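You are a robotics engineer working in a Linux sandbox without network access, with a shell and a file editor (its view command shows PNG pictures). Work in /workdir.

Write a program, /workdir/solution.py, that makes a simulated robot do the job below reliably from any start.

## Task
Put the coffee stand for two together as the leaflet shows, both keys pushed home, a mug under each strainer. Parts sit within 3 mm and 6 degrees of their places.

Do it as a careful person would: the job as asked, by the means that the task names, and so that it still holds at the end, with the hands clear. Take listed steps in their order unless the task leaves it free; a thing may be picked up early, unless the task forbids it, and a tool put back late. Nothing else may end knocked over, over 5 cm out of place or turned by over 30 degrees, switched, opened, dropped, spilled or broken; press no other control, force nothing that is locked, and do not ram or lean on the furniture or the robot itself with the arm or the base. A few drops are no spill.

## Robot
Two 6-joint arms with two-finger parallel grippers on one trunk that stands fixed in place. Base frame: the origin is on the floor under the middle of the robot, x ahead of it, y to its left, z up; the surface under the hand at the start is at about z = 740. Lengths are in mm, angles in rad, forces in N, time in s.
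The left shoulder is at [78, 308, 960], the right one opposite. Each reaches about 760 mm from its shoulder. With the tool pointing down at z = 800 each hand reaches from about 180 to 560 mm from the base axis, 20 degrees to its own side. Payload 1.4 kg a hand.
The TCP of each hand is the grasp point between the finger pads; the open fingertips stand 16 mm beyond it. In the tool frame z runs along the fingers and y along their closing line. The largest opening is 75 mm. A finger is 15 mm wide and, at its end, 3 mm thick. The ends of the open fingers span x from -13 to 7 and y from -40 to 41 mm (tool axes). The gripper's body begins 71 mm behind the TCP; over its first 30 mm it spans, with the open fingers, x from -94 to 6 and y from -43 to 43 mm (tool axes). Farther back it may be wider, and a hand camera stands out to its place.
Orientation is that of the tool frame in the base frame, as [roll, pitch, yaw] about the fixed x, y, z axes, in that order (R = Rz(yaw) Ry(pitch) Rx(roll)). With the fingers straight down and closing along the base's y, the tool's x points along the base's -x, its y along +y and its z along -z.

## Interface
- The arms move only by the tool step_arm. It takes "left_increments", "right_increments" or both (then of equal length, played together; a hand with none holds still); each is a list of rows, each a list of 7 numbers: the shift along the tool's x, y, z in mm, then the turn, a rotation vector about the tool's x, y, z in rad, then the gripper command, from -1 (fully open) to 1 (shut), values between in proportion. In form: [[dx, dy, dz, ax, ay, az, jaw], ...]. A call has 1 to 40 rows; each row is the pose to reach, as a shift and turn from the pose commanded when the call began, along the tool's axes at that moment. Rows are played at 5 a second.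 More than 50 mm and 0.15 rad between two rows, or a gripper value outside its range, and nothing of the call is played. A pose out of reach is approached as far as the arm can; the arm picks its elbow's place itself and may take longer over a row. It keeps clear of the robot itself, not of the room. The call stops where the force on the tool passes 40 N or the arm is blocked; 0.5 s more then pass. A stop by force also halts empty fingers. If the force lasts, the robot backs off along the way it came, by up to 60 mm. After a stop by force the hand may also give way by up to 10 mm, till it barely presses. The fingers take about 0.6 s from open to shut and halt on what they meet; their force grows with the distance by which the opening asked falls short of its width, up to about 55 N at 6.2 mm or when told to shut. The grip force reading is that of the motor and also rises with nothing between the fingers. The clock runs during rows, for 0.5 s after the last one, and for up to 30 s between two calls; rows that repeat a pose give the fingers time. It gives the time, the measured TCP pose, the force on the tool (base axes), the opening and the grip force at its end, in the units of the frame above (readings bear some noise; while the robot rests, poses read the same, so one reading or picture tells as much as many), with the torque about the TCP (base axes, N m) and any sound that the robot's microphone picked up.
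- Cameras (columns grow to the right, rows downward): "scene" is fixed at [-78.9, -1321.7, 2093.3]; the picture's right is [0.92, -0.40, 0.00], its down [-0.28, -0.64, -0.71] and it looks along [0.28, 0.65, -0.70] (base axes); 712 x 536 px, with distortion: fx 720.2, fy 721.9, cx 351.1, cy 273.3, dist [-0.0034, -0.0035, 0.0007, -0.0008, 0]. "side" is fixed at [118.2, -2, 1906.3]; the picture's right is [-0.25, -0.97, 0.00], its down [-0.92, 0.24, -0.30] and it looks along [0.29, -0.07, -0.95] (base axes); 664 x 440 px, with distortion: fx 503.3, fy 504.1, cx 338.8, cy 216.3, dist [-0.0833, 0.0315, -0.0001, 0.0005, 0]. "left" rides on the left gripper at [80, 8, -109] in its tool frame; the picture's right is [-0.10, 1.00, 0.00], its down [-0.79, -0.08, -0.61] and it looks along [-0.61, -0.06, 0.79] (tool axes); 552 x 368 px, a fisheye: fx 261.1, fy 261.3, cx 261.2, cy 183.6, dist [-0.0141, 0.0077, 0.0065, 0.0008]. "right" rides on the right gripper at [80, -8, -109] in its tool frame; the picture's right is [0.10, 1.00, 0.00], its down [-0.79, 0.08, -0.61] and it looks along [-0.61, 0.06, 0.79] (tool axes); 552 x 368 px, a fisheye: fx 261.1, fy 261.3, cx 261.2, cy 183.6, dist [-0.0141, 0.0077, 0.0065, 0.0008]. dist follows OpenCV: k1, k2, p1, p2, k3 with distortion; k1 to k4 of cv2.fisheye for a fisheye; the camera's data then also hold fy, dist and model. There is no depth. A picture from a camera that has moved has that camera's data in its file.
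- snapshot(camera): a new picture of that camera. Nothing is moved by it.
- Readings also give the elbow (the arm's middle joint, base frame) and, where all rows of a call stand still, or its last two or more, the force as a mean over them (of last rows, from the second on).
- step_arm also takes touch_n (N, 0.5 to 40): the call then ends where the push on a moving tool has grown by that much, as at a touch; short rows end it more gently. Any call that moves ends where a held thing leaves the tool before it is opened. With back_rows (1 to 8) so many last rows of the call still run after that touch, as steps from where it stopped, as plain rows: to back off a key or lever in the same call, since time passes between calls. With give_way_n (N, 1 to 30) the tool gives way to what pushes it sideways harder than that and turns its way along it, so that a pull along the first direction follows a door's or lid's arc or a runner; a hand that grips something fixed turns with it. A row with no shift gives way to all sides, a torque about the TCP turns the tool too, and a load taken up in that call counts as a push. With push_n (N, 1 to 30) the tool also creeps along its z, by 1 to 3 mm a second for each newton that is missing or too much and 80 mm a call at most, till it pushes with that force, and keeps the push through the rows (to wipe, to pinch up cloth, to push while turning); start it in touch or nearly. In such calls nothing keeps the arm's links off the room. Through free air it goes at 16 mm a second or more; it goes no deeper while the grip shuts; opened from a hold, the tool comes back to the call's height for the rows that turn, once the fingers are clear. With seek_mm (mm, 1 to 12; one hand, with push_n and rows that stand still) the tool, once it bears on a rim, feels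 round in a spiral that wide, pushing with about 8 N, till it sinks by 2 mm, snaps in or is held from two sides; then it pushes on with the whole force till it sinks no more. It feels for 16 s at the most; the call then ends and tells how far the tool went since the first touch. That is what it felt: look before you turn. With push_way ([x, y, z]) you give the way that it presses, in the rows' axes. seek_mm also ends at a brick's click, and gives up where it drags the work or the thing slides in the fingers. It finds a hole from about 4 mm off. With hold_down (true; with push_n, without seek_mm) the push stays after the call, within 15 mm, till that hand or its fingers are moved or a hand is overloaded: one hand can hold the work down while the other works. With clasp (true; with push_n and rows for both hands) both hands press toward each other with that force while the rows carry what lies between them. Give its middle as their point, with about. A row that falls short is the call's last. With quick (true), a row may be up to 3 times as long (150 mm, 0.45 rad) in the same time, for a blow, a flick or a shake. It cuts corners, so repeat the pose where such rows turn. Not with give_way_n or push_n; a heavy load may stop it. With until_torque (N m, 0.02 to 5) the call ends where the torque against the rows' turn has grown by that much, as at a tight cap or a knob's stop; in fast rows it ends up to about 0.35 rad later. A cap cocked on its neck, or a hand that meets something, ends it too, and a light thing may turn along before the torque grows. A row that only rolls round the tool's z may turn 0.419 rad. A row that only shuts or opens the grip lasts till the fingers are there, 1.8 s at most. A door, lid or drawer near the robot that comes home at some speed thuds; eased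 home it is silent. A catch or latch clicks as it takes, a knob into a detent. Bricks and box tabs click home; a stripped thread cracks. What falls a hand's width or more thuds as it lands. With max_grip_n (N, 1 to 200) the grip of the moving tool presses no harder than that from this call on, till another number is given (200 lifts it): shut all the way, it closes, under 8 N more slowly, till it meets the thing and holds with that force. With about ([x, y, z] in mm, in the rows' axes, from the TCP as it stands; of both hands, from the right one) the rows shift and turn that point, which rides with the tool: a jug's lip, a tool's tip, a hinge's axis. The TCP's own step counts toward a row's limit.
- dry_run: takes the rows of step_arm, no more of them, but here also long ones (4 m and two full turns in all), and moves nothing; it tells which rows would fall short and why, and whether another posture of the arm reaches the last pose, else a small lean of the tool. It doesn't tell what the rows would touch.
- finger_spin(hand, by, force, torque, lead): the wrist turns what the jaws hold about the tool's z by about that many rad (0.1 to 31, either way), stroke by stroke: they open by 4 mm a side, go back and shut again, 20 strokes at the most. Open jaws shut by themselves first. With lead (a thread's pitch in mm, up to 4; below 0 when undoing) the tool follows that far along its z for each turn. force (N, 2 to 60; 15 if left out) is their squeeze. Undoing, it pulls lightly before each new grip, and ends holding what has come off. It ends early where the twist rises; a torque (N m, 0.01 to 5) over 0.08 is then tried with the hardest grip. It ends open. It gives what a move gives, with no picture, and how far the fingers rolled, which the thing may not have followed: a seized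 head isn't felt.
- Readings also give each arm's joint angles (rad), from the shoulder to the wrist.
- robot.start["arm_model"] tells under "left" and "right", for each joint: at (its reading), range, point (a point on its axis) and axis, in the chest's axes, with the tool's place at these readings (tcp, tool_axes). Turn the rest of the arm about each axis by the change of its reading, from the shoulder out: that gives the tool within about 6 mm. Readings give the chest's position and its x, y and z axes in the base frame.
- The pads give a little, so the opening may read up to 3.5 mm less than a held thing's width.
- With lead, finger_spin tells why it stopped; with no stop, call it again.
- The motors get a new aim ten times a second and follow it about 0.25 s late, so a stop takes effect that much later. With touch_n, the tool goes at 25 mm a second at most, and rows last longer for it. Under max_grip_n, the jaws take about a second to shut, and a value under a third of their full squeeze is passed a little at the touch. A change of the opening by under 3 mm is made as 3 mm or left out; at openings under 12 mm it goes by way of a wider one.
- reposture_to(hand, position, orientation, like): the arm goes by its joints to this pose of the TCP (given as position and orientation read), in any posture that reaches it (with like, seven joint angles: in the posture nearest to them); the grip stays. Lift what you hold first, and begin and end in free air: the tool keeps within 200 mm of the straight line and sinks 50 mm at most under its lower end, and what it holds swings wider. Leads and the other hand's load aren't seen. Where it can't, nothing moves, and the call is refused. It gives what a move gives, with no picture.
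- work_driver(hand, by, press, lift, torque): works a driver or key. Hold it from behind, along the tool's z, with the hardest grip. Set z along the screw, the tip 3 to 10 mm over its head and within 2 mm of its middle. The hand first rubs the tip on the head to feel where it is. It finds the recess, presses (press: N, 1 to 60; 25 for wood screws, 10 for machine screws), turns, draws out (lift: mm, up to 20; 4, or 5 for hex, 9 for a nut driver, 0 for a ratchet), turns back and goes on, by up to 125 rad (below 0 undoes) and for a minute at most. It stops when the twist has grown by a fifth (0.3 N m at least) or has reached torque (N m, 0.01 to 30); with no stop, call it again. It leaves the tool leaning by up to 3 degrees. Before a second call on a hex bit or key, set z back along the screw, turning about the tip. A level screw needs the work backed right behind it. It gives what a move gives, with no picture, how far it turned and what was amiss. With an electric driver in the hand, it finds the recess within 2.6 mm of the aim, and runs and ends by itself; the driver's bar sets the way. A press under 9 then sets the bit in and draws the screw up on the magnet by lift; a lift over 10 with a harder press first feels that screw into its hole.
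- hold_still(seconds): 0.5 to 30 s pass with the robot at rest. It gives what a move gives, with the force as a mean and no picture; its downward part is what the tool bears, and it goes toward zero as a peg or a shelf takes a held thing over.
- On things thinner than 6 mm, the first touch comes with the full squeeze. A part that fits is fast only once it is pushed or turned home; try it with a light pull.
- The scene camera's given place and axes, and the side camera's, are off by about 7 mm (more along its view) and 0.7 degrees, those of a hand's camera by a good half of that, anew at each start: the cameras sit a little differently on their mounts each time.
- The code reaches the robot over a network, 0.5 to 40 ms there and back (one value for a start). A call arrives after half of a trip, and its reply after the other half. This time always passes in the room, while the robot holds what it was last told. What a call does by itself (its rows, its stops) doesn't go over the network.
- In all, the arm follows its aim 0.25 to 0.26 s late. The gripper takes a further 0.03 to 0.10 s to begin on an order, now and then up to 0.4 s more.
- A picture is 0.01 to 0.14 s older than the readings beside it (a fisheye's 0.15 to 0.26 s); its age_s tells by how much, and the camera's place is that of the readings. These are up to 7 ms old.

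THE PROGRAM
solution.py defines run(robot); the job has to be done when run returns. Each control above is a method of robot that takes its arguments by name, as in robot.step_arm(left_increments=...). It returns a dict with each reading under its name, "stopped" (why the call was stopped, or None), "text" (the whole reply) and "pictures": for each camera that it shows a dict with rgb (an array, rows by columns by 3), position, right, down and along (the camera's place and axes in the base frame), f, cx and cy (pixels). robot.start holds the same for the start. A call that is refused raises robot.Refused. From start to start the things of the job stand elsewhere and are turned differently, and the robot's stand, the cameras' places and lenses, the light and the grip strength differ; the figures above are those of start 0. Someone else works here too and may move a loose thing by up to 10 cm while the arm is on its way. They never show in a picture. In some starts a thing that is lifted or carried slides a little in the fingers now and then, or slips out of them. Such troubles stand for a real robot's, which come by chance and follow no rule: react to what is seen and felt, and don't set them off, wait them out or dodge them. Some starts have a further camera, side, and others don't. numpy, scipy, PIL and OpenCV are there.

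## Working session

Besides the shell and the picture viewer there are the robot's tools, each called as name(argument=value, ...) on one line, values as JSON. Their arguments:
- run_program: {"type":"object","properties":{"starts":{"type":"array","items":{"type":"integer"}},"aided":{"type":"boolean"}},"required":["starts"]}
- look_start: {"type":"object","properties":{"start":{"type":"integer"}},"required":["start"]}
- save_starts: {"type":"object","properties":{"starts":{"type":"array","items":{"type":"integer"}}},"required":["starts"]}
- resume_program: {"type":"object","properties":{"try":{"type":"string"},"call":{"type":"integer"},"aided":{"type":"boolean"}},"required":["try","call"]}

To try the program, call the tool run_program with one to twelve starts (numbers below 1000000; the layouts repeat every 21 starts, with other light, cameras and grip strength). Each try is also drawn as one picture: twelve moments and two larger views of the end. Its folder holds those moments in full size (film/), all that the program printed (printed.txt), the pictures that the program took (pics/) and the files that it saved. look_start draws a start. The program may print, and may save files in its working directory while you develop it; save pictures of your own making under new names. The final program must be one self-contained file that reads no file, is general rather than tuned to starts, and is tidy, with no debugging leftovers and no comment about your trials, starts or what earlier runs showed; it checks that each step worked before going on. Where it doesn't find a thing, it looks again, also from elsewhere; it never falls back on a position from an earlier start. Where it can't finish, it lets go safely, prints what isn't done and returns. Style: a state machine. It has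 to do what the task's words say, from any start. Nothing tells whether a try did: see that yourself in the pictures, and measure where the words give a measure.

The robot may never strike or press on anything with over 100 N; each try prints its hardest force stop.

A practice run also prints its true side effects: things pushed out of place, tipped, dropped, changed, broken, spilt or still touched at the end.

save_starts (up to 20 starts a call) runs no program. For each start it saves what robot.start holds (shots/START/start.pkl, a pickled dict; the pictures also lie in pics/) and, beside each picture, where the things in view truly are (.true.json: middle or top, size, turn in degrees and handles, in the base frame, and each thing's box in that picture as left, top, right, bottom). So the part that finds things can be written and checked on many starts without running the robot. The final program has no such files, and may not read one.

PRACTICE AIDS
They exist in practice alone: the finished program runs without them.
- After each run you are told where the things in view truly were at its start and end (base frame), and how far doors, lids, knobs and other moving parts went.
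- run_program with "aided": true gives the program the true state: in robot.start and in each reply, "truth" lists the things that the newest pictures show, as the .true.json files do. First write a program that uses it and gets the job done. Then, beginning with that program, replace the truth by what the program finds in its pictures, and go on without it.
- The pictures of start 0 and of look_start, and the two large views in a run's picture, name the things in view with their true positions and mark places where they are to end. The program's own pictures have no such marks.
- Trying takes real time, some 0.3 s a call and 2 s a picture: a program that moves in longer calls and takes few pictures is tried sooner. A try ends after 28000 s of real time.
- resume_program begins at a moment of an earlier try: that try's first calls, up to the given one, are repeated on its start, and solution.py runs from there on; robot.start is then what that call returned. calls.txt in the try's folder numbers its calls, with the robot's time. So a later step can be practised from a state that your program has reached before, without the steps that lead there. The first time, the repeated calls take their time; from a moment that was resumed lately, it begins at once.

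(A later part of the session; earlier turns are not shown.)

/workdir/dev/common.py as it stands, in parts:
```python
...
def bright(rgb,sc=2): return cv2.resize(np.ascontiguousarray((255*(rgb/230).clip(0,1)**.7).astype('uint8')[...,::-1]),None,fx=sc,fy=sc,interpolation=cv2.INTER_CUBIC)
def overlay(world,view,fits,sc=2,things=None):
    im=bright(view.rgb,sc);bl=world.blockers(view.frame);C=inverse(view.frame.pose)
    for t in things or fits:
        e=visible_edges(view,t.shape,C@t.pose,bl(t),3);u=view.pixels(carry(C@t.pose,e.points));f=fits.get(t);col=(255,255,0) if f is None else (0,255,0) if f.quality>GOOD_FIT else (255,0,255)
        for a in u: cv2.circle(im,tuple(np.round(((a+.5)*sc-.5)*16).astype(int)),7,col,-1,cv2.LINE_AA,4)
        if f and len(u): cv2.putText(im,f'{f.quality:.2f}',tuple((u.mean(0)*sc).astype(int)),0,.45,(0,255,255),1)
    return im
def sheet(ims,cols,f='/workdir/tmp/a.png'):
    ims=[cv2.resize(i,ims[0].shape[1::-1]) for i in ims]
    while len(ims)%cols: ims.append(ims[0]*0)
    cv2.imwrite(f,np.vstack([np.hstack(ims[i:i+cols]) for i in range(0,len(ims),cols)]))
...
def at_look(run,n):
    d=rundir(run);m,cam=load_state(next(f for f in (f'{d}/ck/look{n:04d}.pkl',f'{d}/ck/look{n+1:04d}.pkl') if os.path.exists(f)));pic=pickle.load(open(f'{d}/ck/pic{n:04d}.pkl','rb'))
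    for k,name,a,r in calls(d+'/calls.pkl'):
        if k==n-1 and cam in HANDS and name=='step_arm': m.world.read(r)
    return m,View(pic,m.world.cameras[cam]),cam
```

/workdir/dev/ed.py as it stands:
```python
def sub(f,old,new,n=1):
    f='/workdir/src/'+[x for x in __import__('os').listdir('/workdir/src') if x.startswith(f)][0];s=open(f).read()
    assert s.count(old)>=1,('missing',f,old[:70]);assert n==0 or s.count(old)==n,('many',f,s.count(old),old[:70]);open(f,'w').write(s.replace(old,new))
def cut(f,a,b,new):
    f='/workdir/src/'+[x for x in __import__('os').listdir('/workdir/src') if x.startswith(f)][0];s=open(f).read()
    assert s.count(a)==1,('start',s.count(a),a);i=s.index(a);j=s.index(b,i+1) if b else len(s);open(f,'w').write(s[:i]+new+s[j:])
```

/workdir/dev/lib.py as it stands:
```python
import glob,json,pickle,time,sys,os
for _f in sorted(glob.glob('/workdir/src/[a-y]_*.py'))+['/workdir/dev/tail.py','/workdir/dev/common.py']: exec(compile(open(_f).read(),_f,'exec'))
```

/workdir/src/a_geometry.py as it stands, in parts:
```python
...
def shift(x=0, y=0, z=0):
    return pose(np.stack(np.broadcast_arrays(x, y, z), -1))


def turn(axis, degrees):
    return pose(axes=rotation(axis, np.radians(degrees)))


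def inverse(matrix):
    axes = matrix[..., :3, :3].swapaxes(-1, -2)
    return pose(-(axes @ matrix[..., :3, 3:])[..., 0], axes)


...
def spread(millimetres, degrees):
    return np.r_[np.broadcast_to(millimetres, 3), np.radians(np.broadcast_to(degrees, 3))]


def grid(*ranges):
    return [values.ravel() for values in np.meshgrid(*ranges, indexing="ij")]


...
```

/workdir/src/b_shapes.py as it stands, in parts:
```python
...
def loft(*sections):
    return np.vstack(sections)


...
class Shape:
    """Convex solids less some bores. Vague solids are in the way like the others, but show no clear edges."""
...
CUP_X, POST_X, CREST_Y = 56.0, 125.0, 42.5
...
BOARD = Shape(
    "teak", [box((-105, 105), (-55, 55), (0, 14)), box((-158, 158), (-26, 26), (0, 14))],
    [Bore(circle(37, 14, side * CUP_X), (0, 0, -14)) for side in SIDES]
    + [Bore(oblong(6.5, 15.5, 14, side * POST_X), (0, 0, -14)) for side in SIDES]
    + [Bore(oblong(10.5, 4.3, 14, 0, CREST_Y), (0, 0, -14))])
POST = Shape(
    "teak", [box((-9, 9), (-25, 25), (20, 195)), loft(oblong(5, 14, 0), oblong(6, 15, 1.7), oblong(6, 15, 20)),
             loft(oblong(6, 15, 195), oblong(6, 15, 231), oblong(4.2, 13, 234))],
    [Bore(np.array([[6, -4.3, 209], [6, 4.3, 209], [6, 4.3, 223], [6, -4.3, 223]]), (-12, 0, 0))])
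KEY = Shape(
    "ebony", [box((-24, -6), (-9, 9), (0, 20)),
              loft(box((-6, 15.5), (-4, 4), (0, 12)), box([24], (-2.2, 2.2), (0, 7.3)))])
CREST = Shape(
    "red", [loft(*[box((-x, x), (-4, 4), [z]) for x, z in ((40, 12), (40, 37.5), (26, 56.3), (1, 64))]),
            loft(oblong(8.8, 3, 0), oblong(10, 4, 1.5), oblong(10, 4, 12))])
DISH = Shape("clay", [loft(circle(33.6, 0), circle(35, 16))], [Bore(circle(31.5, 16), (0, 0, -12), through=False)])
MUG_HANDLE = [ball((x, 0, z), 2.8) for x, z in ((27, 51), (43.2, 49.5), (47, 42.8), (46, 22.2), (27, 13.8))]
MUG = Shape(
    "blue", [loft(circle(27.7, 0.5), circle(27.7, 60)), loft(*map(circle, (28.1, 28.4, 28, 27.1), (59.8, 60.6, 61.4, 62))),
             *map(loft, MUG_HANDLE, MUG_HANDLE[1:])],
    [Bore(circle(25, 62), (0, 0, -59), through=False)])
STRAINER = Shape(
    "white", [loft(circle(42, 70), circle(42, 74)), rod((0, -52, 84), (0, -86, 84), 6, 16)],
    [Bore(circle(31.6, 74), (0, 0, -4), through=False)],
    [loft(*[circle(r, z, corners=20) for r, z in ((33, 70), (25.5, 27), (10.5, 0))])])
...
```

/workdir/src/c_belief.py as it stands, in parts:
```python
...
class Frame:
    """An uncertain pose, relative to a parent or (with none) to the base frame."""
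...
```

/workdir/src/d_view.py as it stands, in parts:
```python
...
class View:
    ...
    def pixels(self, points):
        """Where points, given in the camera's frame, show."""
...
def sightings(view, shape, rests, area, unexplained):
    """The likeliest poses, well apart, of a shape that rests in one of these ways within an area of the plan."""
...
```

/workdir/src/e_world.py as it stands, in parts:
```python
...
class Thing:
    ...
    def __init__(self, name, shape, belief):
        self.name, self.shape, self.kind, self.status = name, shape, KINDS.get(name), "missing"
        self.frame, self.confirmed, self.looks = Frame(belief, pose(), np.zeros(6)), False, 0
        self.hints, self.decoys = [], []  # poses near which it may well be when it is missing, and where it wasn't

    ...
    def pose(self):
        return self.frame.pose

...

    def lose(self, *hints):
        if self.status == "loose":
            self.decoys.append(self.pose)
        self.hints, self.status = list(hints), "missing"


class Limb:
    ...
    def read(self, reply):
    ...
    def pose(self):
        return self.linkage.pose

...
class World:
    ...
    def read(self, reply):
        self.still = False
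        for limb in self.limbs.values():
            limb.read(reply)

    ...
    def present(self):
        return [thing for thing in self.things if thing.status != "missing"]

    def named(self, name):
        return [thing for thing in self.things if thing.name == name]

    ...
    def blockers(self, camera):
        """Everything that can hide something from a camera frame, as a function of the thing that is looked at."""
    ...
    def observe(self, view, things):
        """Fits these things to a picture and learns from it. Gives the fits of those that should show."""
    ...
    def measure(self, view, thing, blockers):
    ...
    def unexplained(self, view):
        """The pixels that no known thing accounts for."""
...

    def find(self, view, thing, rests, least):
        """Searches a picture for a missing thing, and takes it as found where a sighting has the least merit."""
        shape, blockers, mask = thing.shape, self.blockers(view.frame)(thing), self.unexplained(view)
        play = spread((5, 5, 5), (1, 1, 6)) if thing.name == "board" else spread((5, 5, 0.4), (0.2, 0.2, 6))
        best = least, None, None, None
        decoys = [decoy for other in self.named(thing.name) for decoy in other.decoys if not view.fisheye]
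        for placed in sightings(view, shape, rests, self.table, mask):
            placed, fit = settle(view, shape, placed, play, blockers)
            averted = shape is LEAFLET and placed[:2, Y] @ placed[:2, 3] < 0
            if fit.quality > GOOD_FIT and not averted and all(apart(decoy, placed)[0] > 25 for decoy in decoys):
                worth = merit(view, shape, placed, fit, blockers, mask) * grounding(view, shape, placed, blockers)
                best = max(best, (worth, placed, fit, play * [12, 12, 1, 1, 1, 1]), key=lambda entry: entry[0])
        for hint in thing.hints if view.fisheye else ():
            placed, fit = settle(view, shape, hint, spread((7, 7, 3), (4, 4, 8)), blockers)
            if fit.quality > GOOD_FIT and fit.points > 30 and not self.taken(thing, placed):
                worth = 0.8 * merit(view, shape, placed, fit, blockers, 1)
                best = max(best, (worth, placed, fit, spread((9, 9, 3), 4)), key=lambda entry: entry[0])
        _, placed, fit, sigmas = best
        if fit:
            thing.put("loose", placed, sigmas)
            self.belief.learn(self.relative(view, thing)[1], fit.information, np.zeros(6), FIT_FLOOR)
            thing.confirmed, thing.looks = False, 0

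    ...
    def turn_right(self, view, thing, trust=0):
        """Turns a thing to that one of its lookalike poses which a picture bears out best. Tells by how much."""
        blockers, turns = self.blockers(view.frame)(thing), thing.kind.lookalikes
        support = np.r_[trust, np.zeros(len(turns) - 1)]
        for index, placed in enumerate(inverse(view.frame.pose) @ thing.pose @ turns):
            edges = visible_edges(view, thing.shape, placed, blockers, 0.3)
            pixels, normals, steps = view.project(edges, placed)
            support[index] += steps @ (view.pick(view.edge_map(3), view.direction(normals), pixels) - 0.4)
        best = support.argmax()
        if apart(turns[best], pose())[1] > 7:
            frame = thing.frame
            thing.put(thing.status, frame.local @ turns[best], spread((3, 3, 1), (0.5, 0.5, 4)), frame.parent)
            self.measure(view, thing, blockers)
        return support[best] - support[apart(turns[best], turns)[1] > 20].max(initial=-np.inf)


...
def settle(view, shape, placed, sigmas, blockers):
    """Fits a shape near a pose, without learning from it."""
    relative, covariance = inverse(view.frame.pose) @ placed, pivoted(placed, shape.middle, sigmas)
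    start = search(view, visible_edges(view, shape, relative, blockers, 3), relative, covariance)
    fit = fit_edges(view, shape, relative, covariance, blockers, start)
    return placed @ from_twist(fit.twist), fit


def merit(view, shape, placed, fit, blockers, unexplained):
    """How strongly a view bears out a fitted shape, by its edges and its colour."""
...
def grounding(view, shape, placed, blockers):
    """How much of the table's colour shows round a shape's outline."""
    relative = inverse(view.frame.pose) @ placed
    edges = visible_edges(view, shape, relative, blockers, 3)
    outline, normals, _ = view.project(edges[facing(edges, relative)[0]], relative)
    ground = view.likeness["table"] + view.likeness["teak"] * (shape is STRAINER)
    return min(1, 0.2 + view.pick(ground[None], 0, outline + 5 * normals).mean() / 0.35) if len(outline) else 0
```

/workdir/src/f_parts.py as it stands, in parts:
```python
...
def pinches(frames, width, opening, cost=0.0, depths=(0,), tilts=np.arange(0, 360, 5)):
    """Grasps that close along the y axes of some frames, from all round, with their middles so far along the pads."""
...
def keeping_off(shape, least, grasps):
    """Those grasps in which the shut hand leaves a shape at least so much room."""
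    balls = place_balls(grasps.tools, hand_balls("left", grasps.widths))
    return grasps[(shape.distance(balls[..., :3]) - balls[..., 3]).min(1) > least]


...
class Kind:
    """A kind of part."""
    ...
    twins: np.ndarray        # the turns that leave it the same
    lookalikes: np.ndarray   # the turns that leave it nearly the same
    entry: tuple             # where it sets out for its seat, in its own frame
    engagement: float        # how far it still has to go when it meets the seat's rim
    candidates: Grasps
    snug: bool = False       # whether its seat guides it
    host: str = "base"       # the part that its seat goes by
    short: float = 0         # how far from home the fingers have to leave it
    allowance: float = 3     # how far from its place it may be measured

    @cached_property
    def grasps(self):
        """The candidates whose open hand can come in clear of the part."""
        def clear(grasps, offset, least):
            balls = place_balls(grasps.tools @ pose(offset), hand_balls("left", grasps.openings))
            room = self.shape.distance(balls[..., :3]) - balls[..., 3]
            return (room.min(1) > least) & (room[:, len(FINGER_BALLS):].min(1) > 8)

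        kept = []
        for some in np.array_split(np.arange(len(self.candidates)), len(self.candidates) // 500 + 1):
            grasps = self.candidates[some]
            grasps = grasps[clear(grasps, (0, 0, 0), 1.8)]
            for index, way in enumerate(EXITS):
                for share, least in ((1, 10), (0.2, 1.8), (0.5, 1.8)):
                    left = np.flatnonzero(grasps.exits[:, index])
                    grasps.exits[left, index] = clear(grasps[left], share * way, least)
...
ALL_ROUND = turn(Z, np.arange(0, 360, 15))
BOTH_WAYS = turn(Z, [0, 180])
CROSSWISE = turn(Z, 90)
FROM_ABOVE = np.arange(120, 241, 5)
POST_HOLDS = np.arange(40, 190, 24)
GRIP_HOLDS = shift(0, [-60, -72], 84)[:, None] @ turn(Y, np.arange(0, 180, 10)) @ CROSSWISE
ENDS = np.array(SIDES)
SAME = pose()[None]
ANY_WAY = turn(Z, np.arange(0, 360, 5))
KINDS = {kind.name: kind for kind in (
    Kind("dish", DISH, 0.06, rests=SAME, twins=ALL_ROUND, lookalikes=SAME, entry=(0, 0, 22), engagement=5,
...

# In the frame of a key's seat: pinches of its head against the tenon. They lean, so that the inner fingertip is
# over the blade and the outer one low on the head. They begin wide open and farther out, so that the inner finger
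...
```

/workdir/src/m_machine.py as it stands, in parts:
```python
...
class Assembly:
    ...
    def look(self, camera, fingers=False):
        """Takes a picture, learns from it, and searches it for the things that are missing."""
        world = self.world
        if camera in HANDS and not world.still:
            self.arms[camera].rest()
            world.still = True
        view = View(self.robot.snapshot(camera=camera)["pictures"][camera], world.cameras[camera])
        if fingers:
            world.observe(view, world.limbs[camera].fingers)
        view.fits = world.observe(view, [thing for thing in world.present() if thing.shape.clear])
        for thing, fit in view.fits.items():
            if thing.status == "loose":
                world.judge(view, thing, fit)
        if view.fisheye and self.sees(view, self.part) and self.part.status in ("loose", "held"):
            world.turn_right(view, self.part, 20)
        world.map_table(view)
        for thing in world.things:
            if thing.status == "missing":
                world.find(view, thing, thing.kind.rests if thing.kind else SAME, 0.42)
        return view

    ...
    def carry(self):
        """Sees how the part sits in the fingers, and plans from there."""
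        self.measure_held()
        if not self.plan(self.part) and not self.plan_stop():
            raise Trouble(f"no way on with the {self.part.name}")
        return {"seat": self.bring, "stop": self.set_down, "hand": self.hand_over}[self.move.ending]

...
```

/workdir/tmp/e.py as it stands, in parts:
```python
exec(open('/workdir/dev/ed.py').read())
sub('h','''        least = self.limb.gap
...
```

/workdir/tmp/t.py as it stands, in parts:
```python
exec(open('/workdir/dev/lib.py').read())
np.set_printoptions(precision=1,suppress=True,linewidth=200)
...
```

View /workdir/tmp/a.png

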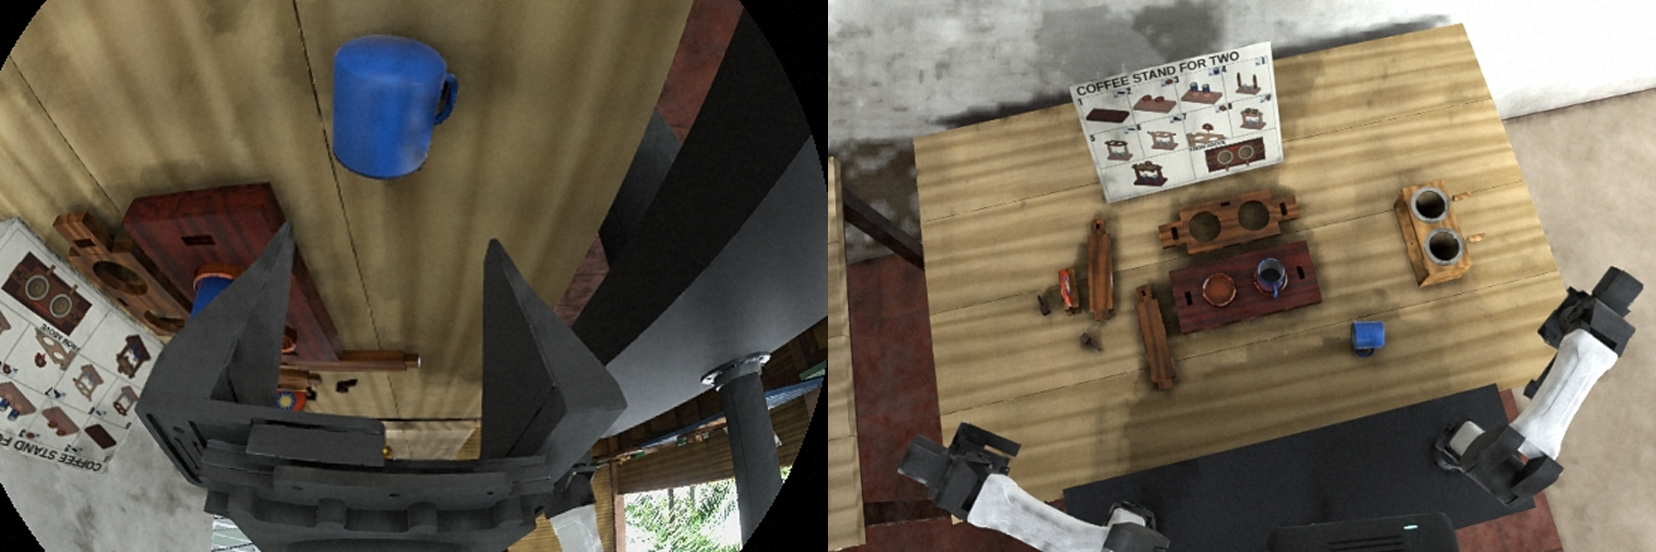

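```bash
cd /workdir; python3 dev/sm.py 16 1 9 | cut -c1-400; python3 dev/sm.py 17 14 15 | cut -c1-400; cat dev/sm.py; cat dev/common.py; cat dev/t_fake.py | head -30; sed -n 1,200p src/a_geometry.py | grep -n "^def \|^[A-Z_]* =" ; grep -n "def \|^class " src/c_belief.py; sed -n '/^class Frame/,/^class Link/p' src/c_belief.py
```

```text
1:L dis44fbiiiiii<DishDoesGoSeat>D dis250fbir dis314fbiiiiii<DishDoesGoSeat>D dis510f<DishHasLeftFing>L dis535fbir mug600fbiiiiir mug780fbiiiiir pos1000fDfbir pos1115fDfbir boa1233fHbir key1341fbiii END real=1810
9:L dis33fDfbiiiiir dis233fbiir mug325fbiir mug437fb<MugHasLeftFing>L mug469fbiiiiir pos692fbiiir pos817fDfbir boa940fHbir key1046fbirV TypeError: 'float' object is not subscriptable END real=1512
14:L dis44fDfDfbir dis185fDfbir mug286fbir mug359f<MugIsn'WherItWas>L mug371fDfb<MugHasLeftFing>L mug444fbiiir pos593fbir pos659fDfbir boa777fbir key856fDfbirV key978fDfbirV cre1096fbiiiiii<CresDoesGoSeat>biiiiii<CresDoesGoSeat>biiiiii<CresDoesGoSeat>biiiiii<CresDoesGoSeat>biiiiii<CresDoesGoSeat>D cre1760fbiiiiii<CresDoesGoSeat>biiiiii<CresDoesGoSeat>biiiiii<CresDoesGoSeat>GIVEUP END real=3087
15:L dis102fbir dis162fDfbir mug270fbir mug351fbir pos430fDfbir pos543fDf<PostHasLeftFing>L pos616fbir boa690fbir key766fbirV key869f<KeyIsn'WherItWas>L key887f<KeyIsn'WherItWas>LL key995fbirV cre1088fDfHbiiiiiir<CresSitsBadl>L cre1357fbir<CresSitsBadl>L cre1446fbiiiir<CresSitsBadl>L cre1593fbiiiir<CresSitsBadl>L cre1772fbiiiiiir<CresSitsBadl>L cre1962fbir str2037fD<StraMeetSomeOnWayDown>D<StraMee
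# sm.py run [starts] : one line of states per start
import sys,glob,re
run=int(sys.argv[1]);AB=dict(survey='',locate='L',choose='',fetch='f',carry='',set_down='D',hand_over='H',bring='b',line_up='',insert='i',release='r',drive='V',check='',recover='',inspect='INSPECT',give_up='GIVEUP',put_aside='A')
for d in sorted(glob.glob(f'/workdir/runs/{run:03d}_*'),key=lambda d:int(d.split('start')[1])):
    s=d.split('start')[1]
    if sys.argv[2:] and s not in sys.argv[2:]: continue
    out=s+':';new=True
    for l in open(d+'/log.txt'):
        m=re.match(r'STATE #(\d+) t=\S+ real=\S+ (\w+) ?(\w*)',l)
        if m:
            if m[2]=='fetch' and new: out+=f' {m[3][:3]}{m[1]}';new=False
            out+=AB.get(m[2],m[2])
            if m[2] in('check','recover'): new=True
        elif l.startswith('TROUBLE'): out+='<'+''.join(w[:4].capitalize() for w in l.split()[1:] if w not in('the','its','in','to','a','into','with'))+'>'
        elif 'heard' in l: out+='*'+l.split('heard:')[1].split()[0].strip(',')+'*'
        elif l.startswith('END'): out+=' '+l.strip()
        elif re.match(r'\w+Error',l): out+=' '+l.strip()[:60]
    print(out)
import glob,json,pickle,time,sys,os
np.set_printoptions(precision=2, suppress=True, linewidth=170)
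NAMES={'stand base':'base','top board':'board','wooden key':'key','painted crest':'crest','drip dish':'dish','blue enamel mug':'mug','strainer cone':'strainer','stand post':'post'}
SH=dict(base=BASE,board=BOARD,key=KEY,crest=CREST,dish=DISH,mug=MUG,strainer=STRAINER,post=POST)
def truthpose(t):
    k=NAMES[t['name']];c=np.array(t['centre'],float);R=turn(Z,t['yaw'])
    if k=='post' and t['tilt']>45: R=R@turn(Y,-90);return k,pose(c)@R@shift(z=-117)
    p=(pose(c)@R@pose(-np.array({'mug':[11,0,0],'strainer':[0,-22,0]}.get(k,[0,0,0]))));p[2,3]=t['foot_top_z'][0]
    return k,p
def truth(i):
    th={}
    for f in glob.glob(f'/workdir/shots/{i}/pics/*.true.json'):
        for t in json.load(open(f))['things']: th[(t['name'],tuple(t['centre']))]=t
    out=[truthpose(t) for k,t in sorted(th.items()) if k[0] in NAMES]
    if 'base' not in dict(out):
        c=dict(out)['crest'];out.append(('base',c@shift(-85,-380,-4)@turn(Z,-90)))
    return out
def bright(rgb,sc=2): return cv2.resize(np.ascontiguousarray((255*(rgb/230).clip(0,1)**.7).astype('uint8')[...,::-1]),None,fx=sc,fy=sc,interpolation=cv2.INTER_CUBIC)
def overlay(world,view,fits,sc=2,things=None):
    im=bright(view.rgb,sc);bl=world.blockers(view.frame);C=inverse(view.frame.pose)
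    for t in things or fits:
        e=visible_edges(view,t.shape,C@t.pose,bl(t),3);u=view.pixels(carry(C@t.pose,e.points));f=fits.get(t);col=(255,255,0) if f is None else (0,255,0) if f.quality>GOOD_FIT else (255,0,255)
        for a in u: cv2.circle(im,tuple(np.round(((a+.5)*sc-.5)*16).astype(int)),7,col,-1,cv2.LINE_AA,4)
        if f and len(u): cv2.putText(im,f'{f.quality:.2f}',tuple((u.mean(0)*sc).astype(int)),0,.45,(0,255,255),1)
    return im
def sheet(ims,cols,f='/workdir/tmp/a.png'):
    ims=[cv2.resize(i,ims[0].shape[1::-1]) for i in ims]
    while len(ims)%cols: ims.append(ims[0]*0)
    cv2.imwrite(f,np.vstack([np.hstack(ims[i:i+cols]) for i in range(0,len(ims),cols)]))
def deg(t): return np.r_[t[:3],np.degrees(t[3:])]
def true_world(i):
    w,B=_true_world(i);fill(w.used,loft(*[t.points for t in w.present()]),1);return w,B
def _true_world(i):
    s=pickle.load(open(f'/workdir/shots/{i}/start.pkl','rb'));w=World(s);tr=truth(i);B=dict(tr)['base']
    def add(k,sh,M,st='loose'): t=w.add(k,sh);t.put(st,M,spread(.3,.1));return t
    for k,M in tr: add(k,SH[k],M,'fixed' if k=='base' else 'loose')
    add('battens',BATTENS,B,'fixed');add('leaflet',LEAFLET,B@shift(0,280,0),'fixed')
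    a,b=[t.pose for t in w.named('strainer')];add('rack',RACK,pose((a[:3,3]+b[:3,3])/2-[0,0,27],a[:3,:3]),'fixed')
    add('holder',HOLDER,dict(tr)['crest']@shift(z=-4),'fixed')
    q=carry(inverse(B),np.c_[PLAN.reshape(-1,2),np.zeros(PLAN.size//2)]);w.table=((abs(q[:,0])<700)&(q[:,1]>-350)&(q[:,1]<500)).reshape(PLAN.shape[:2]).astype('uint8')
    return w,B
def tooltxt(w,hand,T):
    a,r=w.limbs[hand].linkage.reach(T);return f'p{np.degrees(np.arccos(-T[2,2])):.0f}r{r:.2f}'
def ballname(b,n):
    nf=len(FINGER_BALLS)
    return 'fing%.0f'%FINGER_BALLS[b,2] if b<nf else 'palm' if b<nf+12 else 'motor' if b<nf+15 else 'stalk' if b<nf+19 else 'cam' if b==nf+19 else 'upper' if b<n-10 else 'fore' if b<n-3 else 'wrist'
def why(w,p,placed,way,top=4,things=None,G=None):
    G=G or p.kind.grasps;things=things or [t for t in w.present() if t is not p];sc=Scene(things);out=[]
    for hand in HANDS:
        L=w.limbs[hand].linkage;st=[(0,0),(1,0),(.4,0)]
        T=np.array([pose(s*np.array(way,float))@placed@G.tools@shift(z=-b) for s,b in st]);A,R=L.reach(T)
        ok=np.flatnonzero(R.min(0)>0.05)
        if not len(ok): print('   ',hand,'no IK, best room %.2f'%R.min(0).max(),R[:,R.min(0).argmax()]);continue
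        Bs=np.array([place_balls(L.stance,arm_balls(hand,A[k,ok],hand_balls(hand,(G.widths if s else G.openings)[ok]))) for k,(s,b) in enumerate(st)])
        C=sc.clearance(Bs);C[...,:len(FINGER_BALLS)]-=1.5;C[...,len(FINGER_BALLS):]-=6
        for j in np.argsort(-C.min((0,2)))[:top]:
            k,b=np.unravel_index(C[:,j].argmin(),C[:,j].shape);ball=Bs[k,j,b]
            d={t.name:t.shape.distance(carry(inverse(t.pose),ball[None,:3]))[0] for t in things};d['table']=ball[2]-TABLE;d['trunk']=TRUNK.distance(ball[None,:3])[0]
            print('   ',hand,len(ok),'w%.0f'%G.widths[ok[j]],'tcp',G.tools[ok[j],:3,3].round(),'z',T[0,ok[j],:3,2].round(2),'J',np.degrees(A[0,ok[j]]).round(),'room %.2f'%R[:,ok[j]].min(),'clear %.1f'%C[k,j,b],st[k],ballname(b,C.shape[-1]),min(d,key=d.get))
def advance(w,B,upto):
    for name,seats in STEPS:
        if name==upto: return B@seats
        if name in os.environ.get('SKIP',''): continue
        for p,s in zip(w.named(name),B@seats): p.put('fitted',s,spread(.3,.1))
def calls(f):
    f=open(f,'rb')
    while True:
        try: yield pickle.load(f)
        except EOFError: return
def rundir(a):
    r=str(a).split('_');return glob.glob(f'/workdir/runs/{int(r[0]):03d}_start{r[1] if len(r)>1 else "*"}')[0]
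def at_look(run,n):
    d=rundir(run);m,cam=load_state(next(f for f in (f'{d}/ck/look{n:04d}.pkl',f'{d}/ck/look{n+1:04d}.pkl') if os.path.exists(f)));pic=pickle.load(open(f'{d}/ck/pic{n:04d}.pkl','rb'))
    for k,name,a,r in calls(d+'/calls.pkl'):
        if k==n-1 and cam in HANDS and name=='step_arm': m.world.read(r)
    return m,View(pic,m.world.cameras[cam]),cam
# static check of names
import subprocess,ast,builtins
src=open('/workdir/solution.py').read();t=ast.parse(src)
import symtable
g={};exec(compile(src,'s','exec'),g)
def walk(s):
    for x in s.get_symbols():
        if x.is_global() and x.is_referenced() and x.get_name() not in g and not hasattr(builtins,x.get_name()): print('undefined',s.get_name(),x.get_name())
    for c in s.get_children(): walk(c)
walk(symtable.symtable(src,'s','exec'))
attrs={n.attr for n in ast.walk(t) if isinstance(n,ast.Attribute) and isinstance(n.ctx,ast.Load) and isinstance(n.value,ast.Name) and n.value.id in('self','world','arm','limb','part','thing','seat','kind','move','view')}
defs={n.name for n in ast.walk(t) if isinstance(n,ast.FunctionDef)}|{n.attr for n in ast.walk(t) if isinstance(n,ast.Attribute) and isinstance(n.ctx,ast.Store)}|{n.target.id for n in ast.walk(t) if isinstance(n,ast.AnnAssign)}|{x.id for n in ast.walk(t) if isinstance(n,ast.ClassDef) for a in n.body if isinstance(a,ast.Assign) for x in ast.walk(a.targets[0]) if isinstance(x,ast.Name)}
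print('attrs?',attrs-defs)
19:HANDS = ("left", "right")
20:OTHER = {"left": "right", "right": "left"}
21:TABLE = 740.0
23:DOWN = np.array([0, 0, -1.0])
24:RANDOM = np.random.default_rng(0)
29:def pose(place=(0, 0, 0), axes=np.eye(3)):
36:def rotation(axis, angle):
45:def shift(x=0, y=0, z=0):
49:def turn(axis, degrees):
53:def inverse(matrix):
58:def carry(matrix, points):
63:def from_twist(twist):
68:def to_twist(matrix):
72:def adjoint(matrix):
80:def apart(first, second):
87:def length(vectors):
91:def unit(vectors):
95:def spread(millimetres, degrees):
99:def grid(*ranges):
103:def flat(poses):
109:WAIST = {"left": np.array([60.0, 300, 960]), "right": np.array([60.0, -300, 960])}
110:LOWEST = np.array([-2.5, -1.536, 0.24, -1.536, -1.536, -2.059])
111:HIGHEST = np.array([2.5, 2.059, 3.054, 1.536, 1.536, 2.059])
113:FLANGE = np.array([[0, 0, 1.0], [0, 1, 0], [-1, 0, 0]])
114:WRIST_TO_TCP = np.array([44, 0, 166.3])
117:def forward(hand, angles):
132:def backward(hand, tools, offset=0):
151:def gravity_torques(points, directions, tool, load):
161:def pointing(place, yaw=0, pitch=0, roll=0):
4:class Belief:
7:    def __init__(self):
10:    def claim(self, sigmas):
16:    def fade(self, slots, kept, covariance):
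23:    def about(self, rows):
26:    def learn(self, rows, information, pull, floor):
35:def pivoted(placed, pivot, sigmas):
41:class Frame:
44:    def __init__(self, belief, local, sigmas, parent=None):
48:    def put(self, local, sigmas, parent=None, pivot=(0, 0, 0)):
52:    def shake(self, sigmas, pivot=(0, 0, 0)):
56:    def rename(self, step):
64:    def local(self):
68:    def pose(self):
71:    def jacobian(self):
77:class Linkage:
81:    def __init__(self, belief, hand, angles):
90:    def moved_to(self, angles):
95:    def torques(self, angles):
99:    def slack(self, angles):
104:    def true_angles(self):
108:    def stance(self):
112:    def pose(self):
115:    def reach(self, tools):
119:    def reading_at(self, angles):
123:    def jacobian(self):
class Frame:
    """An uncertain pose, relative to a parent or (with none) to the base frame."""

    def __init__(self, belief, local, sigmas, parent=None):
        self.belief, self.slots = belief, belief.claim(np.zeros(6))
        self.put(local, sigmas, parent)

    def put(self, local, sigmas, parent=None, pivot=(0, 0, 0)):
        self.anchor, self.parent = local, parent
        self.belief.fade(self.slots, 0.0, pivoted(local, pivot, sigmas))

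    def shake(self, sigmas, pivot=(0, 0, 0)):
        """Allows for the frame's having moved a little."""
        self.belief.covariance[np.ix_(self.slots, self.slots)] += pivoted(self.local, pivot, sigmas)

    def rename(self, step):
        """Moves the frame within its thing, keeping what is known of it."""
        change = np.eye(len(self.belief.mean))
        change[np.ix_(self.slots, self.slots)] = adjoint(inverse(step))
        self.anchor, self.belief.mean[self.slots] = self.local @ step, 0
        self.belief.covariance = change @ self.belief.covariance @ change.T

    @property
    def local(self):
        return self.anchor @ from_twist(self.belief.mean[self.slots])

    @property
    def pose(self):
        return self.parent.pose @ self.local if self.parent else self.local

    def jacobian(self):
        rows = self.parent.jacobian() if self.parent else np.zeros((6, len(self.belief.mean)))
        rows[:, self.slots] += adjoint(self.pose)
        return rows


class Linkage:
```

```bash
cd /workdir; cat > tmp/e1.py <<'E'
exec(open('/workdir/dev/ed.py').read())
sub('f','''    allowance: float = 3     # how far from its place it may be measured
''','''    allowance: float = 3     # how far from its place it may be measured
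    falls: tuple = ()        # stacks of turns with which it may land when it is dropped
    upsets: tuple = ()       # the turns that are then hard to tell from one another

    @cached_property
    def landings(self):
        """How it may lie over the table's top after a drop."""
        turns = np.concatenate([SAME[:0], *map(flat, self.falls)])
        return loft(self.rests, shift(z=-carry(turns, self.shape.corners)[..., Z].min(1)) @ turns)
''')
cut('f','KINDS = {kind.name','# In the frame of a key','''OVER = turn(X, 180)
KINDS = {kind.name: kind for kind in (
    Kind("dish", DISH, 0.06, rests=SAME, twins=ALL_ROUND, lookalikes=SAME, entry=(0, 0, 22), engagement=5,
         candidates=pinches(shift(z=14) @ ALL_ROUND[:12], 70, 75, 0, (8, 11))
         + pinches(ALL_ROUND @ shift(0, 33, 13), 4, 26, 1.5, (10,), FROM_ABOVE)
         + pinches(shift(z=5) @ ALL_ROUND[:12], 69, 75, 3, (8,), np.arange(-40, 41, 10)),
         falls=(OVER,), upsets=(shift(z=16) @ OVER,)),
    Kind("mug", MUG, 0.08, rests=SAME, twins=SAME, lookalikes=ANY_WAY, entry=(0, 0, 30), engagement=12,
         candidates=keeping_off(Shape("blue", MUG_HANDLE), 4,
                                pinches(shift(z=[38, 50])[:, None] @ ALL_ROUND[:12], 56, 74)
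                                + pinches(ALL_ROUND @ shift(0, 26.5, 56), 4, 26, 1.5, (6,), FROM_ABOVE)),
         allowance=2.3, falls=(turn(Y, 90) @ turn(Z, [-58, 58, 100, -100, 180]), OVER), upsets=(shift(z=62) @ OVER,)),
    Kind("post", POST, 0.12, rests=shift(z=9) @ turn(Y, [-90]), twins=BOTH_WAYS,
         lookalikes=shift(z=[0, 215, 234]) @ turn(X, [0, 180, 180]), entry=(0, 0, 36), engagement=20,
         candidates=pinches(shift(z=POST_HOLDS), 50, 68, np.abs(POST_HOLDS - 112) / 120, (10, 13))
         + pinches(shift(z=POST_HOLDS) @ CROSSWISE, 18, 45, np.abs(POST_HOLDS - 112) / 120),
         snug=True, falls=(turn(X, 90),)),
    Kind("board", BOARD, 0.18, rests=shift(z=[0, 12]), twins=SAME, lookalikes=BOTH_WAYS, entry=(0, 0, 55), engagement=39,
         candidates=pinches(shift(z=7) @ CROSSWISE, 40, 60, 0, (4, 8, 13))
         + pinches(shift(ENDS * 125.5, 0, 7) @ CROSSWISE, 65, 75, 1.5, (4, 8, 13))
         + pinches(shift(*grid(ENDS * CUP_X, ENDS * 46, [7])), 18, 42, 1.5, (4, 8, 13)), snug=True),
    Kind("key", KEY, 0.01, rests=SAME, twins=SAME, lookalikes=BOTH_WAYS, entry=(-27, 0, 0), engagement=13,
         candidates=pinches(shift([-16, -20], 0, 12), 18, 36, [0, 0.2], (6, 10))
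         + pinches(shift(-16, 0, 12) @ turn(Z, [-42, 42]), 24, 42, 1.5, (6, 10))
         + pinches(shift(z=5) @ CROSSWISE, 48, 66, 2, (12, 14))
         + pinches(shift(-16, 0, 10) @ turn(X, 90), 20, 38, 2, (8, 11))
         + keeping_off(KEY, -1, pinches(shift(4, 0, 7), 8, 28, 0.7, (10, 13))),
         snug=True, host="post", short=17, allowance=1.8, falls=(turn(X, [90, 180, 270]), turn(Y, -90)),
         upsets=tuple(shift(z=10) @ turn(X, [90, 180, 270]) @ shift(z=-10))),
    Kind("crest", CREST, 0.02, rests=shift(z=[4]), twins=BOTH_WAYS, lookalikes=SAME, entry=(0, 0, 25), engagement=12,
         candidates=pinches(shift([0, -20, 20, -32, 32], 0, [54, 48, 48, 34, 34]), 8, 30, [0, 0.2, 0.2, 0.5, 0.5], (0, 7))
         + pinches(shift(z=32) @ turn(X, 90), 64, 75, 3, (12.5, 14)),
         snug=True, host="board", falls=(turn(X, 90),)),
    Kind("strainer", STRAINER, 0.03, rests=shift(z=[27]), twins=SAME, lookalikes=ANY_WAY, entry=(0, 0, 82), engagement=40,
         candidates=keeping_off(STRAINER, -1, pinches(GRIP_HOLDS, 12, 36, 0, (6,), np.arange(0, 360, 10))),
         host="board", allowance=2.5, falls=(turn(Y, 69) @ turn(Z, [28, 152]), turn(X, 189.5))))}

''')
sub('e','''        self.frame, self.confirmed, self.looks = Frame(belief, pose(), np.zeros(6)), False, 0
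''','''        self.frame, self.confirmed, self.dropped, self.looks = Frame(belief, pose(), np.zeros(6)), False, False, 0
''')
sub('e','''    def lose(self, *hints):''','''    @property
    def rests(self):
        return SAME if not self.kind else self.kind.landings if self.dropped else self.kind.rests

    @property
    def lookalikes(self):
        return loft(*[self.kind.lookalikes @ upset for upset in (pose(), *self.kind.upsets * self.dropped)])

    def lose(self, *hints):''')
sub('e','def find(self, view, thing, rests, least):','def find(self, view, thing):')
sub('e','where a sighting has the least merit.','where a sighting has enough merit.')
sub('e','best = least, None, None, None','best = 0.42, None, None, None')
sub('e','sightings(view, shape, rests, self.table, mask)','sightings(view, shape, thing.rests, self.table, mask)')
sub('e','''        play = spread((5, 5, 5), (1, 1, 6)) if thing.name == "board" else spread((5, 5, 0.4), (0.2, 0.2, 6))
''','''        play = spread((5, 5, 5), (1, 1, 6)) if thing.name == "board" else spread((5, 5, 0.4), (0.2, 0.2, 6))
        play += spread((0, 0, 1), (2, 2, 0)) * thing.dropped
''')
sub('e','thing.kind.lookalikes\n        support','thing.lookalikes\n        support')
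sub('m','world.find(view, thing, thing.kind.rests if thing.kind else SAME, 0.42)','world.find(view, thing)')
E
python3 tmp/e1.py; cat > dev/t_drop.py <<'E'
# t_drop.py part run:n[,n].. : find a dropped part anew in these looks
exec(open('/workdir/dev/lib.py').read())
ims=[];name=sys.argv[1]
for a in sys.argv[2:]:
    r,ns=a.split(':')
    for n in ns.split(','):
        m,v,cam=at_look(r,int(n));w=m.world
        for t in w.things: t.__dict__.setdefault('dropped',False)
        c=[t for t in w.named(name) if t.status in('missing','loose')];p=m.part if m.part in c else min(c,key=lambda t:(t.status!='missing',t.confirmed))
        p.status='missing';p.hints=[];p.dropped=not os.environ.get('UP')
        for t in w.things: t.decoys=[]
        v.fits=w.observe(v,[t for t in w.present() if t.shape.clear]);t0=time.time()
        bl,mask=w.blockers(v.frame)(p),w.unexplained(v)
        for pl in sightings(v,p.shape,p.rests,w.table,mask):
            pl,f=settle(v,p.shape,pl,spread((5,5,1.4),(2,2,6)),bl);print('   ',carry(pl,[p.shape.middle])[0].round(),'up',pl[2,:3].round(2),'z',pl[:3,2].round(1),f'q{f.quality:.2f} n{f.points} merit {merit(v,p.shape,pl,f,bl,mask):.2f} gr {grounding(v,p.shape,pl,bl):.2f}')
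        w.find(v,p);print(r,n,cam,p.status,f'{time.time()-t0:.1f}s')
        if p.status=='loose':
            if v.fisheye: print('  turn',w.turn_right(v,p))
            print('  =>',carry(p.pose,[p.shape.middle])[0].round(),'up',p.pose[2,:3].round(2),'z',p.pose[:3,2].round(1))
            v.fits[p]=w.measure(v,p,bl);u=v.pixels(carry(inverse(v.frame.pose)@p.pose,[p.shape.middle]))[0]*3;im=overlay(w,v,v.fits,3,[p]);h=200 if v.fisheye else 90
            ims.append(cv2.resize(cv2.getRectSubPix(im,(2*h,2*h),tuple(map(float,u))),(400,400)))
        else: ims.append(cv2.resize(bright(v.rgb),(400,400)))
sheet(ims,min(4,len(ims)))
E
export OMP_NUM_THREADS=1; python3 dev/t_drop.py mug 18_2:476,481 18_10:305,309; grep -n "mug" runs/018_start5/log.txt | grep LOOK | cut -c1-230 | head -12
```

```text
    [ 317. -226.  770.] up [0.18 0.98 0.03] z [0.2 1.  0. ] q0.73 n66 merit 0.73 gr 1.00
    [ 318. -227.  763.] up [-0.54 -0.84 -0.04] z [-0.2 -1.  -0. ] q0.75 n60 merit 0.75 gr 1.00
    [ 336. -231.  763.] up [-0.53  0.85 -0.01] z [-0.2 -1.  -0. ] q0.76 n55 merit 0.76 gr 1.00
    [ 329. -243.  763.] up [-0.54 -0.84  0.02] z [ 1. -0.  0.] q0.54 n53 merit 0.54 gr 1.00
    [ 327. -230.  779.] up [ 1.    0.01 -0.03] z [-0.2 -1.  -0. ] q0.61 n58 merit 0.61 gr 1.00
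    [ 327. -229.  779.] up [ 1.   -0.01  0.01] z [0.2 1.  0. ] q0.67 n62 merit 0.67 gr 1.00
    [ 323. -241.  763.] up [-0.54  0.84 -0.01] z [-1.   0.1 -0. ] q0.57 n60 merit 0.57 gr 1.00
    [ 323. -221.  771.] up [ 0. -0.  1.] z [-0. -0.  1.] q0.44 n64 merit 0.44 gr 1.00
18_2 476 side loose 1.8s
  => [ 319. -227.  763.] up [-0.54 -0.84 -0.03] z [-0.2 -1.  -0. ]
    [ 337. -231.  762.] up [-0.5  -0.86 -0.02] z [ 0.2  1.  -0. ] q0.70 n190 merit 0.70 gr 1.00
    [ 319. -229.  762.] up [-0.53 -0.85 -0.02] z [-0.2 -1.  -0. ] q0.57 n209 merit 0.57 gr 1.00
    [ 319. -228.  761.] up [-0.53  0.85 -0.01] z [ 0.2  1.  -0. ] q0.78 n182 merit 0.78 gr 1.00
    [ 337. -233.  763.] up [-0.49  0.87 -0.02] z [-0.2 -1.  -0. ] q0.54 n211 merit 0.54 gr 1.00
    [ 327. -229.  778.] up [ 1.    0.08 -0.02] z [ 0.2  1.  -0. ] q0.61 n198 merit 0.61 gr 1.00
    [ 327. -231.  779.] up [ 1.   -0.05 -0.  ] z [-0.2 -1.  -0. ] q0.50 n225 merit 0.50 gr 1.00
    [ 328. -208.  762.] up [-0.53 -0.85 -0.06] z [-1.   0.2 -0.1] q0.33 n115 merit 0.33 gr 1.00
    [ 322. -231.  771.] up [ 0.13  0.99 -0.05] z [-1.   0.1 -0. ] q0.33 n173 merit 0.33 gr 1.00
18_2 481 right loose 2.3s
  turn 19.39746515108638
  => [ 319. -228.  761.] up [-0.53  0.85 -0.01] z [ 0.2  1.  -0. ]
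    [ 529. -250.  762.] up [-0.55 -0.83  0.01] z [0.5 0.9 0. ] q0.41 n55 merit 0.41 gr 1.00
    [ 526. -244.  779.] up [1.   0.01 0.01] z [-0.9  0.5  0. ] q0.47 n62 merit 0.47 gr 1.00
    [ 526. -234.  763.] up [-0.53 -0.84  0.04] z [-0.9  0.5  0. ] q0.53 n53 merit 0.53 gr 1.00
    [ 511. -240.  770.] up [ 0.16 -0.99  0.  ] z [-0.5 -0.9  0. ] q0.50 n66 merit 0.50 gr 1.00
    [ 518. -252.  763.] up [-0.53  0.85  0.  ] z [-0.8  0.6  0. ] q0.40 n58 merit 0.40 gr 1.00
    [ 524. -233.  763.] up [-0.54  0.84  0.02] z [ 0.8 -0.6  0. ] q0.58 n44 merit 0.58 gr 1.00
    [ 520. -241.  779.] up [ 1.   -0.01  0.  ] z [ 0.9 -0.5  0. ] q0.48 n56 merit 0.48 gr 1.00
    [ 512. -239.  770.] up [0.17 0.99 0.01] z [0.5 0.8 0. ] q0.36 n55 merit 0.36 gr 1.00
18_10 305 side loose 1.8s
  => [ 526. -234.  763.] up [-0.53 -0.85  0.05] z [-0.9  0.5  0. ]
    [ 501. -249.  763.] up [-0.53  0.85  0.01] z [-1.   0.3  0. ] q0.40 n145 merit 0.40 gr 1.00
    [ 514. -254.  771.] up [ 0.16 -0.99 -0.03] z [-0.2 -1.  -0. ] q0.26 n205 merit 0.26 gr 1.00
    [ 532. -257.  763.] up [-0.52  0.85 -0.08] z [-1.   0.1 -0.1] q0.37 n143 merit 0.37 gr 1.00
    [ 502. -240.  779.] up [ 1.    0.02 -0.04] z [-1.   0.3 -0. ] q0.37 n165 merit 0.37 gr 1.00
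    [ 535. -257.  764.] up [-0.53 -0.85 -0.02] z [ 1.  -0.3 -0. ] q0.35 n150 merit 0.35 gr 1.00
    [ 537. -249.  780.] up [ 1.   -0.01 -0.  ] z [ 1.  -0.2 -0. ] q0.28 n184 merit 0.28 gr 1.00
    [ 535. -239.  763.] up [-0.53 -0.84 -0.1 ] z [-1.   0.2 -0.1] q0.35 n161 merit 0.29 gr 1.00
    [ 516. -229.  765.] up [-0.52  0.86 -0.02] z [-0.1  1.  -0. ] q0.35 n167 merit 0.35 gr 0.99
18_10 309 right missing 2.4s
4:LOOK #3 side 43.3s  | base:missing>loose leaflet:missing>loose board:missing>loose post:missing>loose post:missing>loose mug:missing>loose crest:missing>loose dish:missing>loose key:missing>loose key:missing>loose strainer:missi
5:LOOK #4 scene 12.5s boa:0.67/335 lea:0.87/305 bas:0.74/229 pos:0.67/129 pos:0.71/124 str:0.80/115 str:0.70/111 mug:0.65/76 cre:0.70/42 key:0.76/28 key:0.84/23 | dish:missing>loose
15:LOOK #14 right 6.7s bas:0.71/311 boa:0.74/76 pos:0.63/105 dis:0.68/107 pos:0.65/86 mug:0.69/69 str:0.69/70 key:0.79/29 key:0.81/28 lea:0.00/6 str:0.80/33 cre:0.57/11 | mug:missing>loose
23:LOOK #21 right 5.3s mug:0.59/174 str:0.65/137 bas:0.66/123 dis:0.64/88 dis:0.80/80 | 
26:LOOK #24 right 4.3s bas:0.58/324 boa:0.73/279 mug:0.75/160 lea:0.56/134 dis:0.68/93 pos:0.61/40 | mug:loose>missing
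30:LOOK #28 left 2.6s boa:0.68/259 bas:0.63/189 lea:0.68/145 pos:0.78/131 pos:0.64/119 cre:0.77/89 mug:0.70/51 str:0.67/37 | 
80:LOOK #78 right 1.4s boa:0.69/359 bas:0.82/192 dis:0.69/126 lea:0.57/122 dis:0.74/100 str:0.76/72 mug:0.76/44 | 
88:LOOK #86 right 1.7s str:0.77/268 boa:0.70/234 str:0.82/174 lea:0.69/114 bas:0.56/77 mug:0.79/78 | 
91:LOOK #89 right 1.4s boa:0.67/545 bas:0.82/222 lea:0.54/139 pos:0.64/85 pos:0.74/74 cre:0.62/68 mug:0.77/59 | 
94:LOOK #92 right 1.9s str:0.72/277 boa:0.71/274 mug:0.70/111 lea:0.71/82 str:0.81/81 bas:0.57/39 | 
121:LOOK #119 right 2.5s boa:0.66/266 bas:0.59/236 dis:0.72/139 str:0.86/113 str:0.79/105 pos:0.67/78 pos:0.73/75 lea:0.69/37 mug:0.80/34 key:0.84/23 key:0.77/21 cre:0.66/18 | mug:missing>loose
124:LOOK #122 right 2.0s bas:0.60/322 boa:0.70/281 mug:0.72/153 lea:0.59/140 dis:0.69/93 pos:0.54/52 | mug:loose>missing
```

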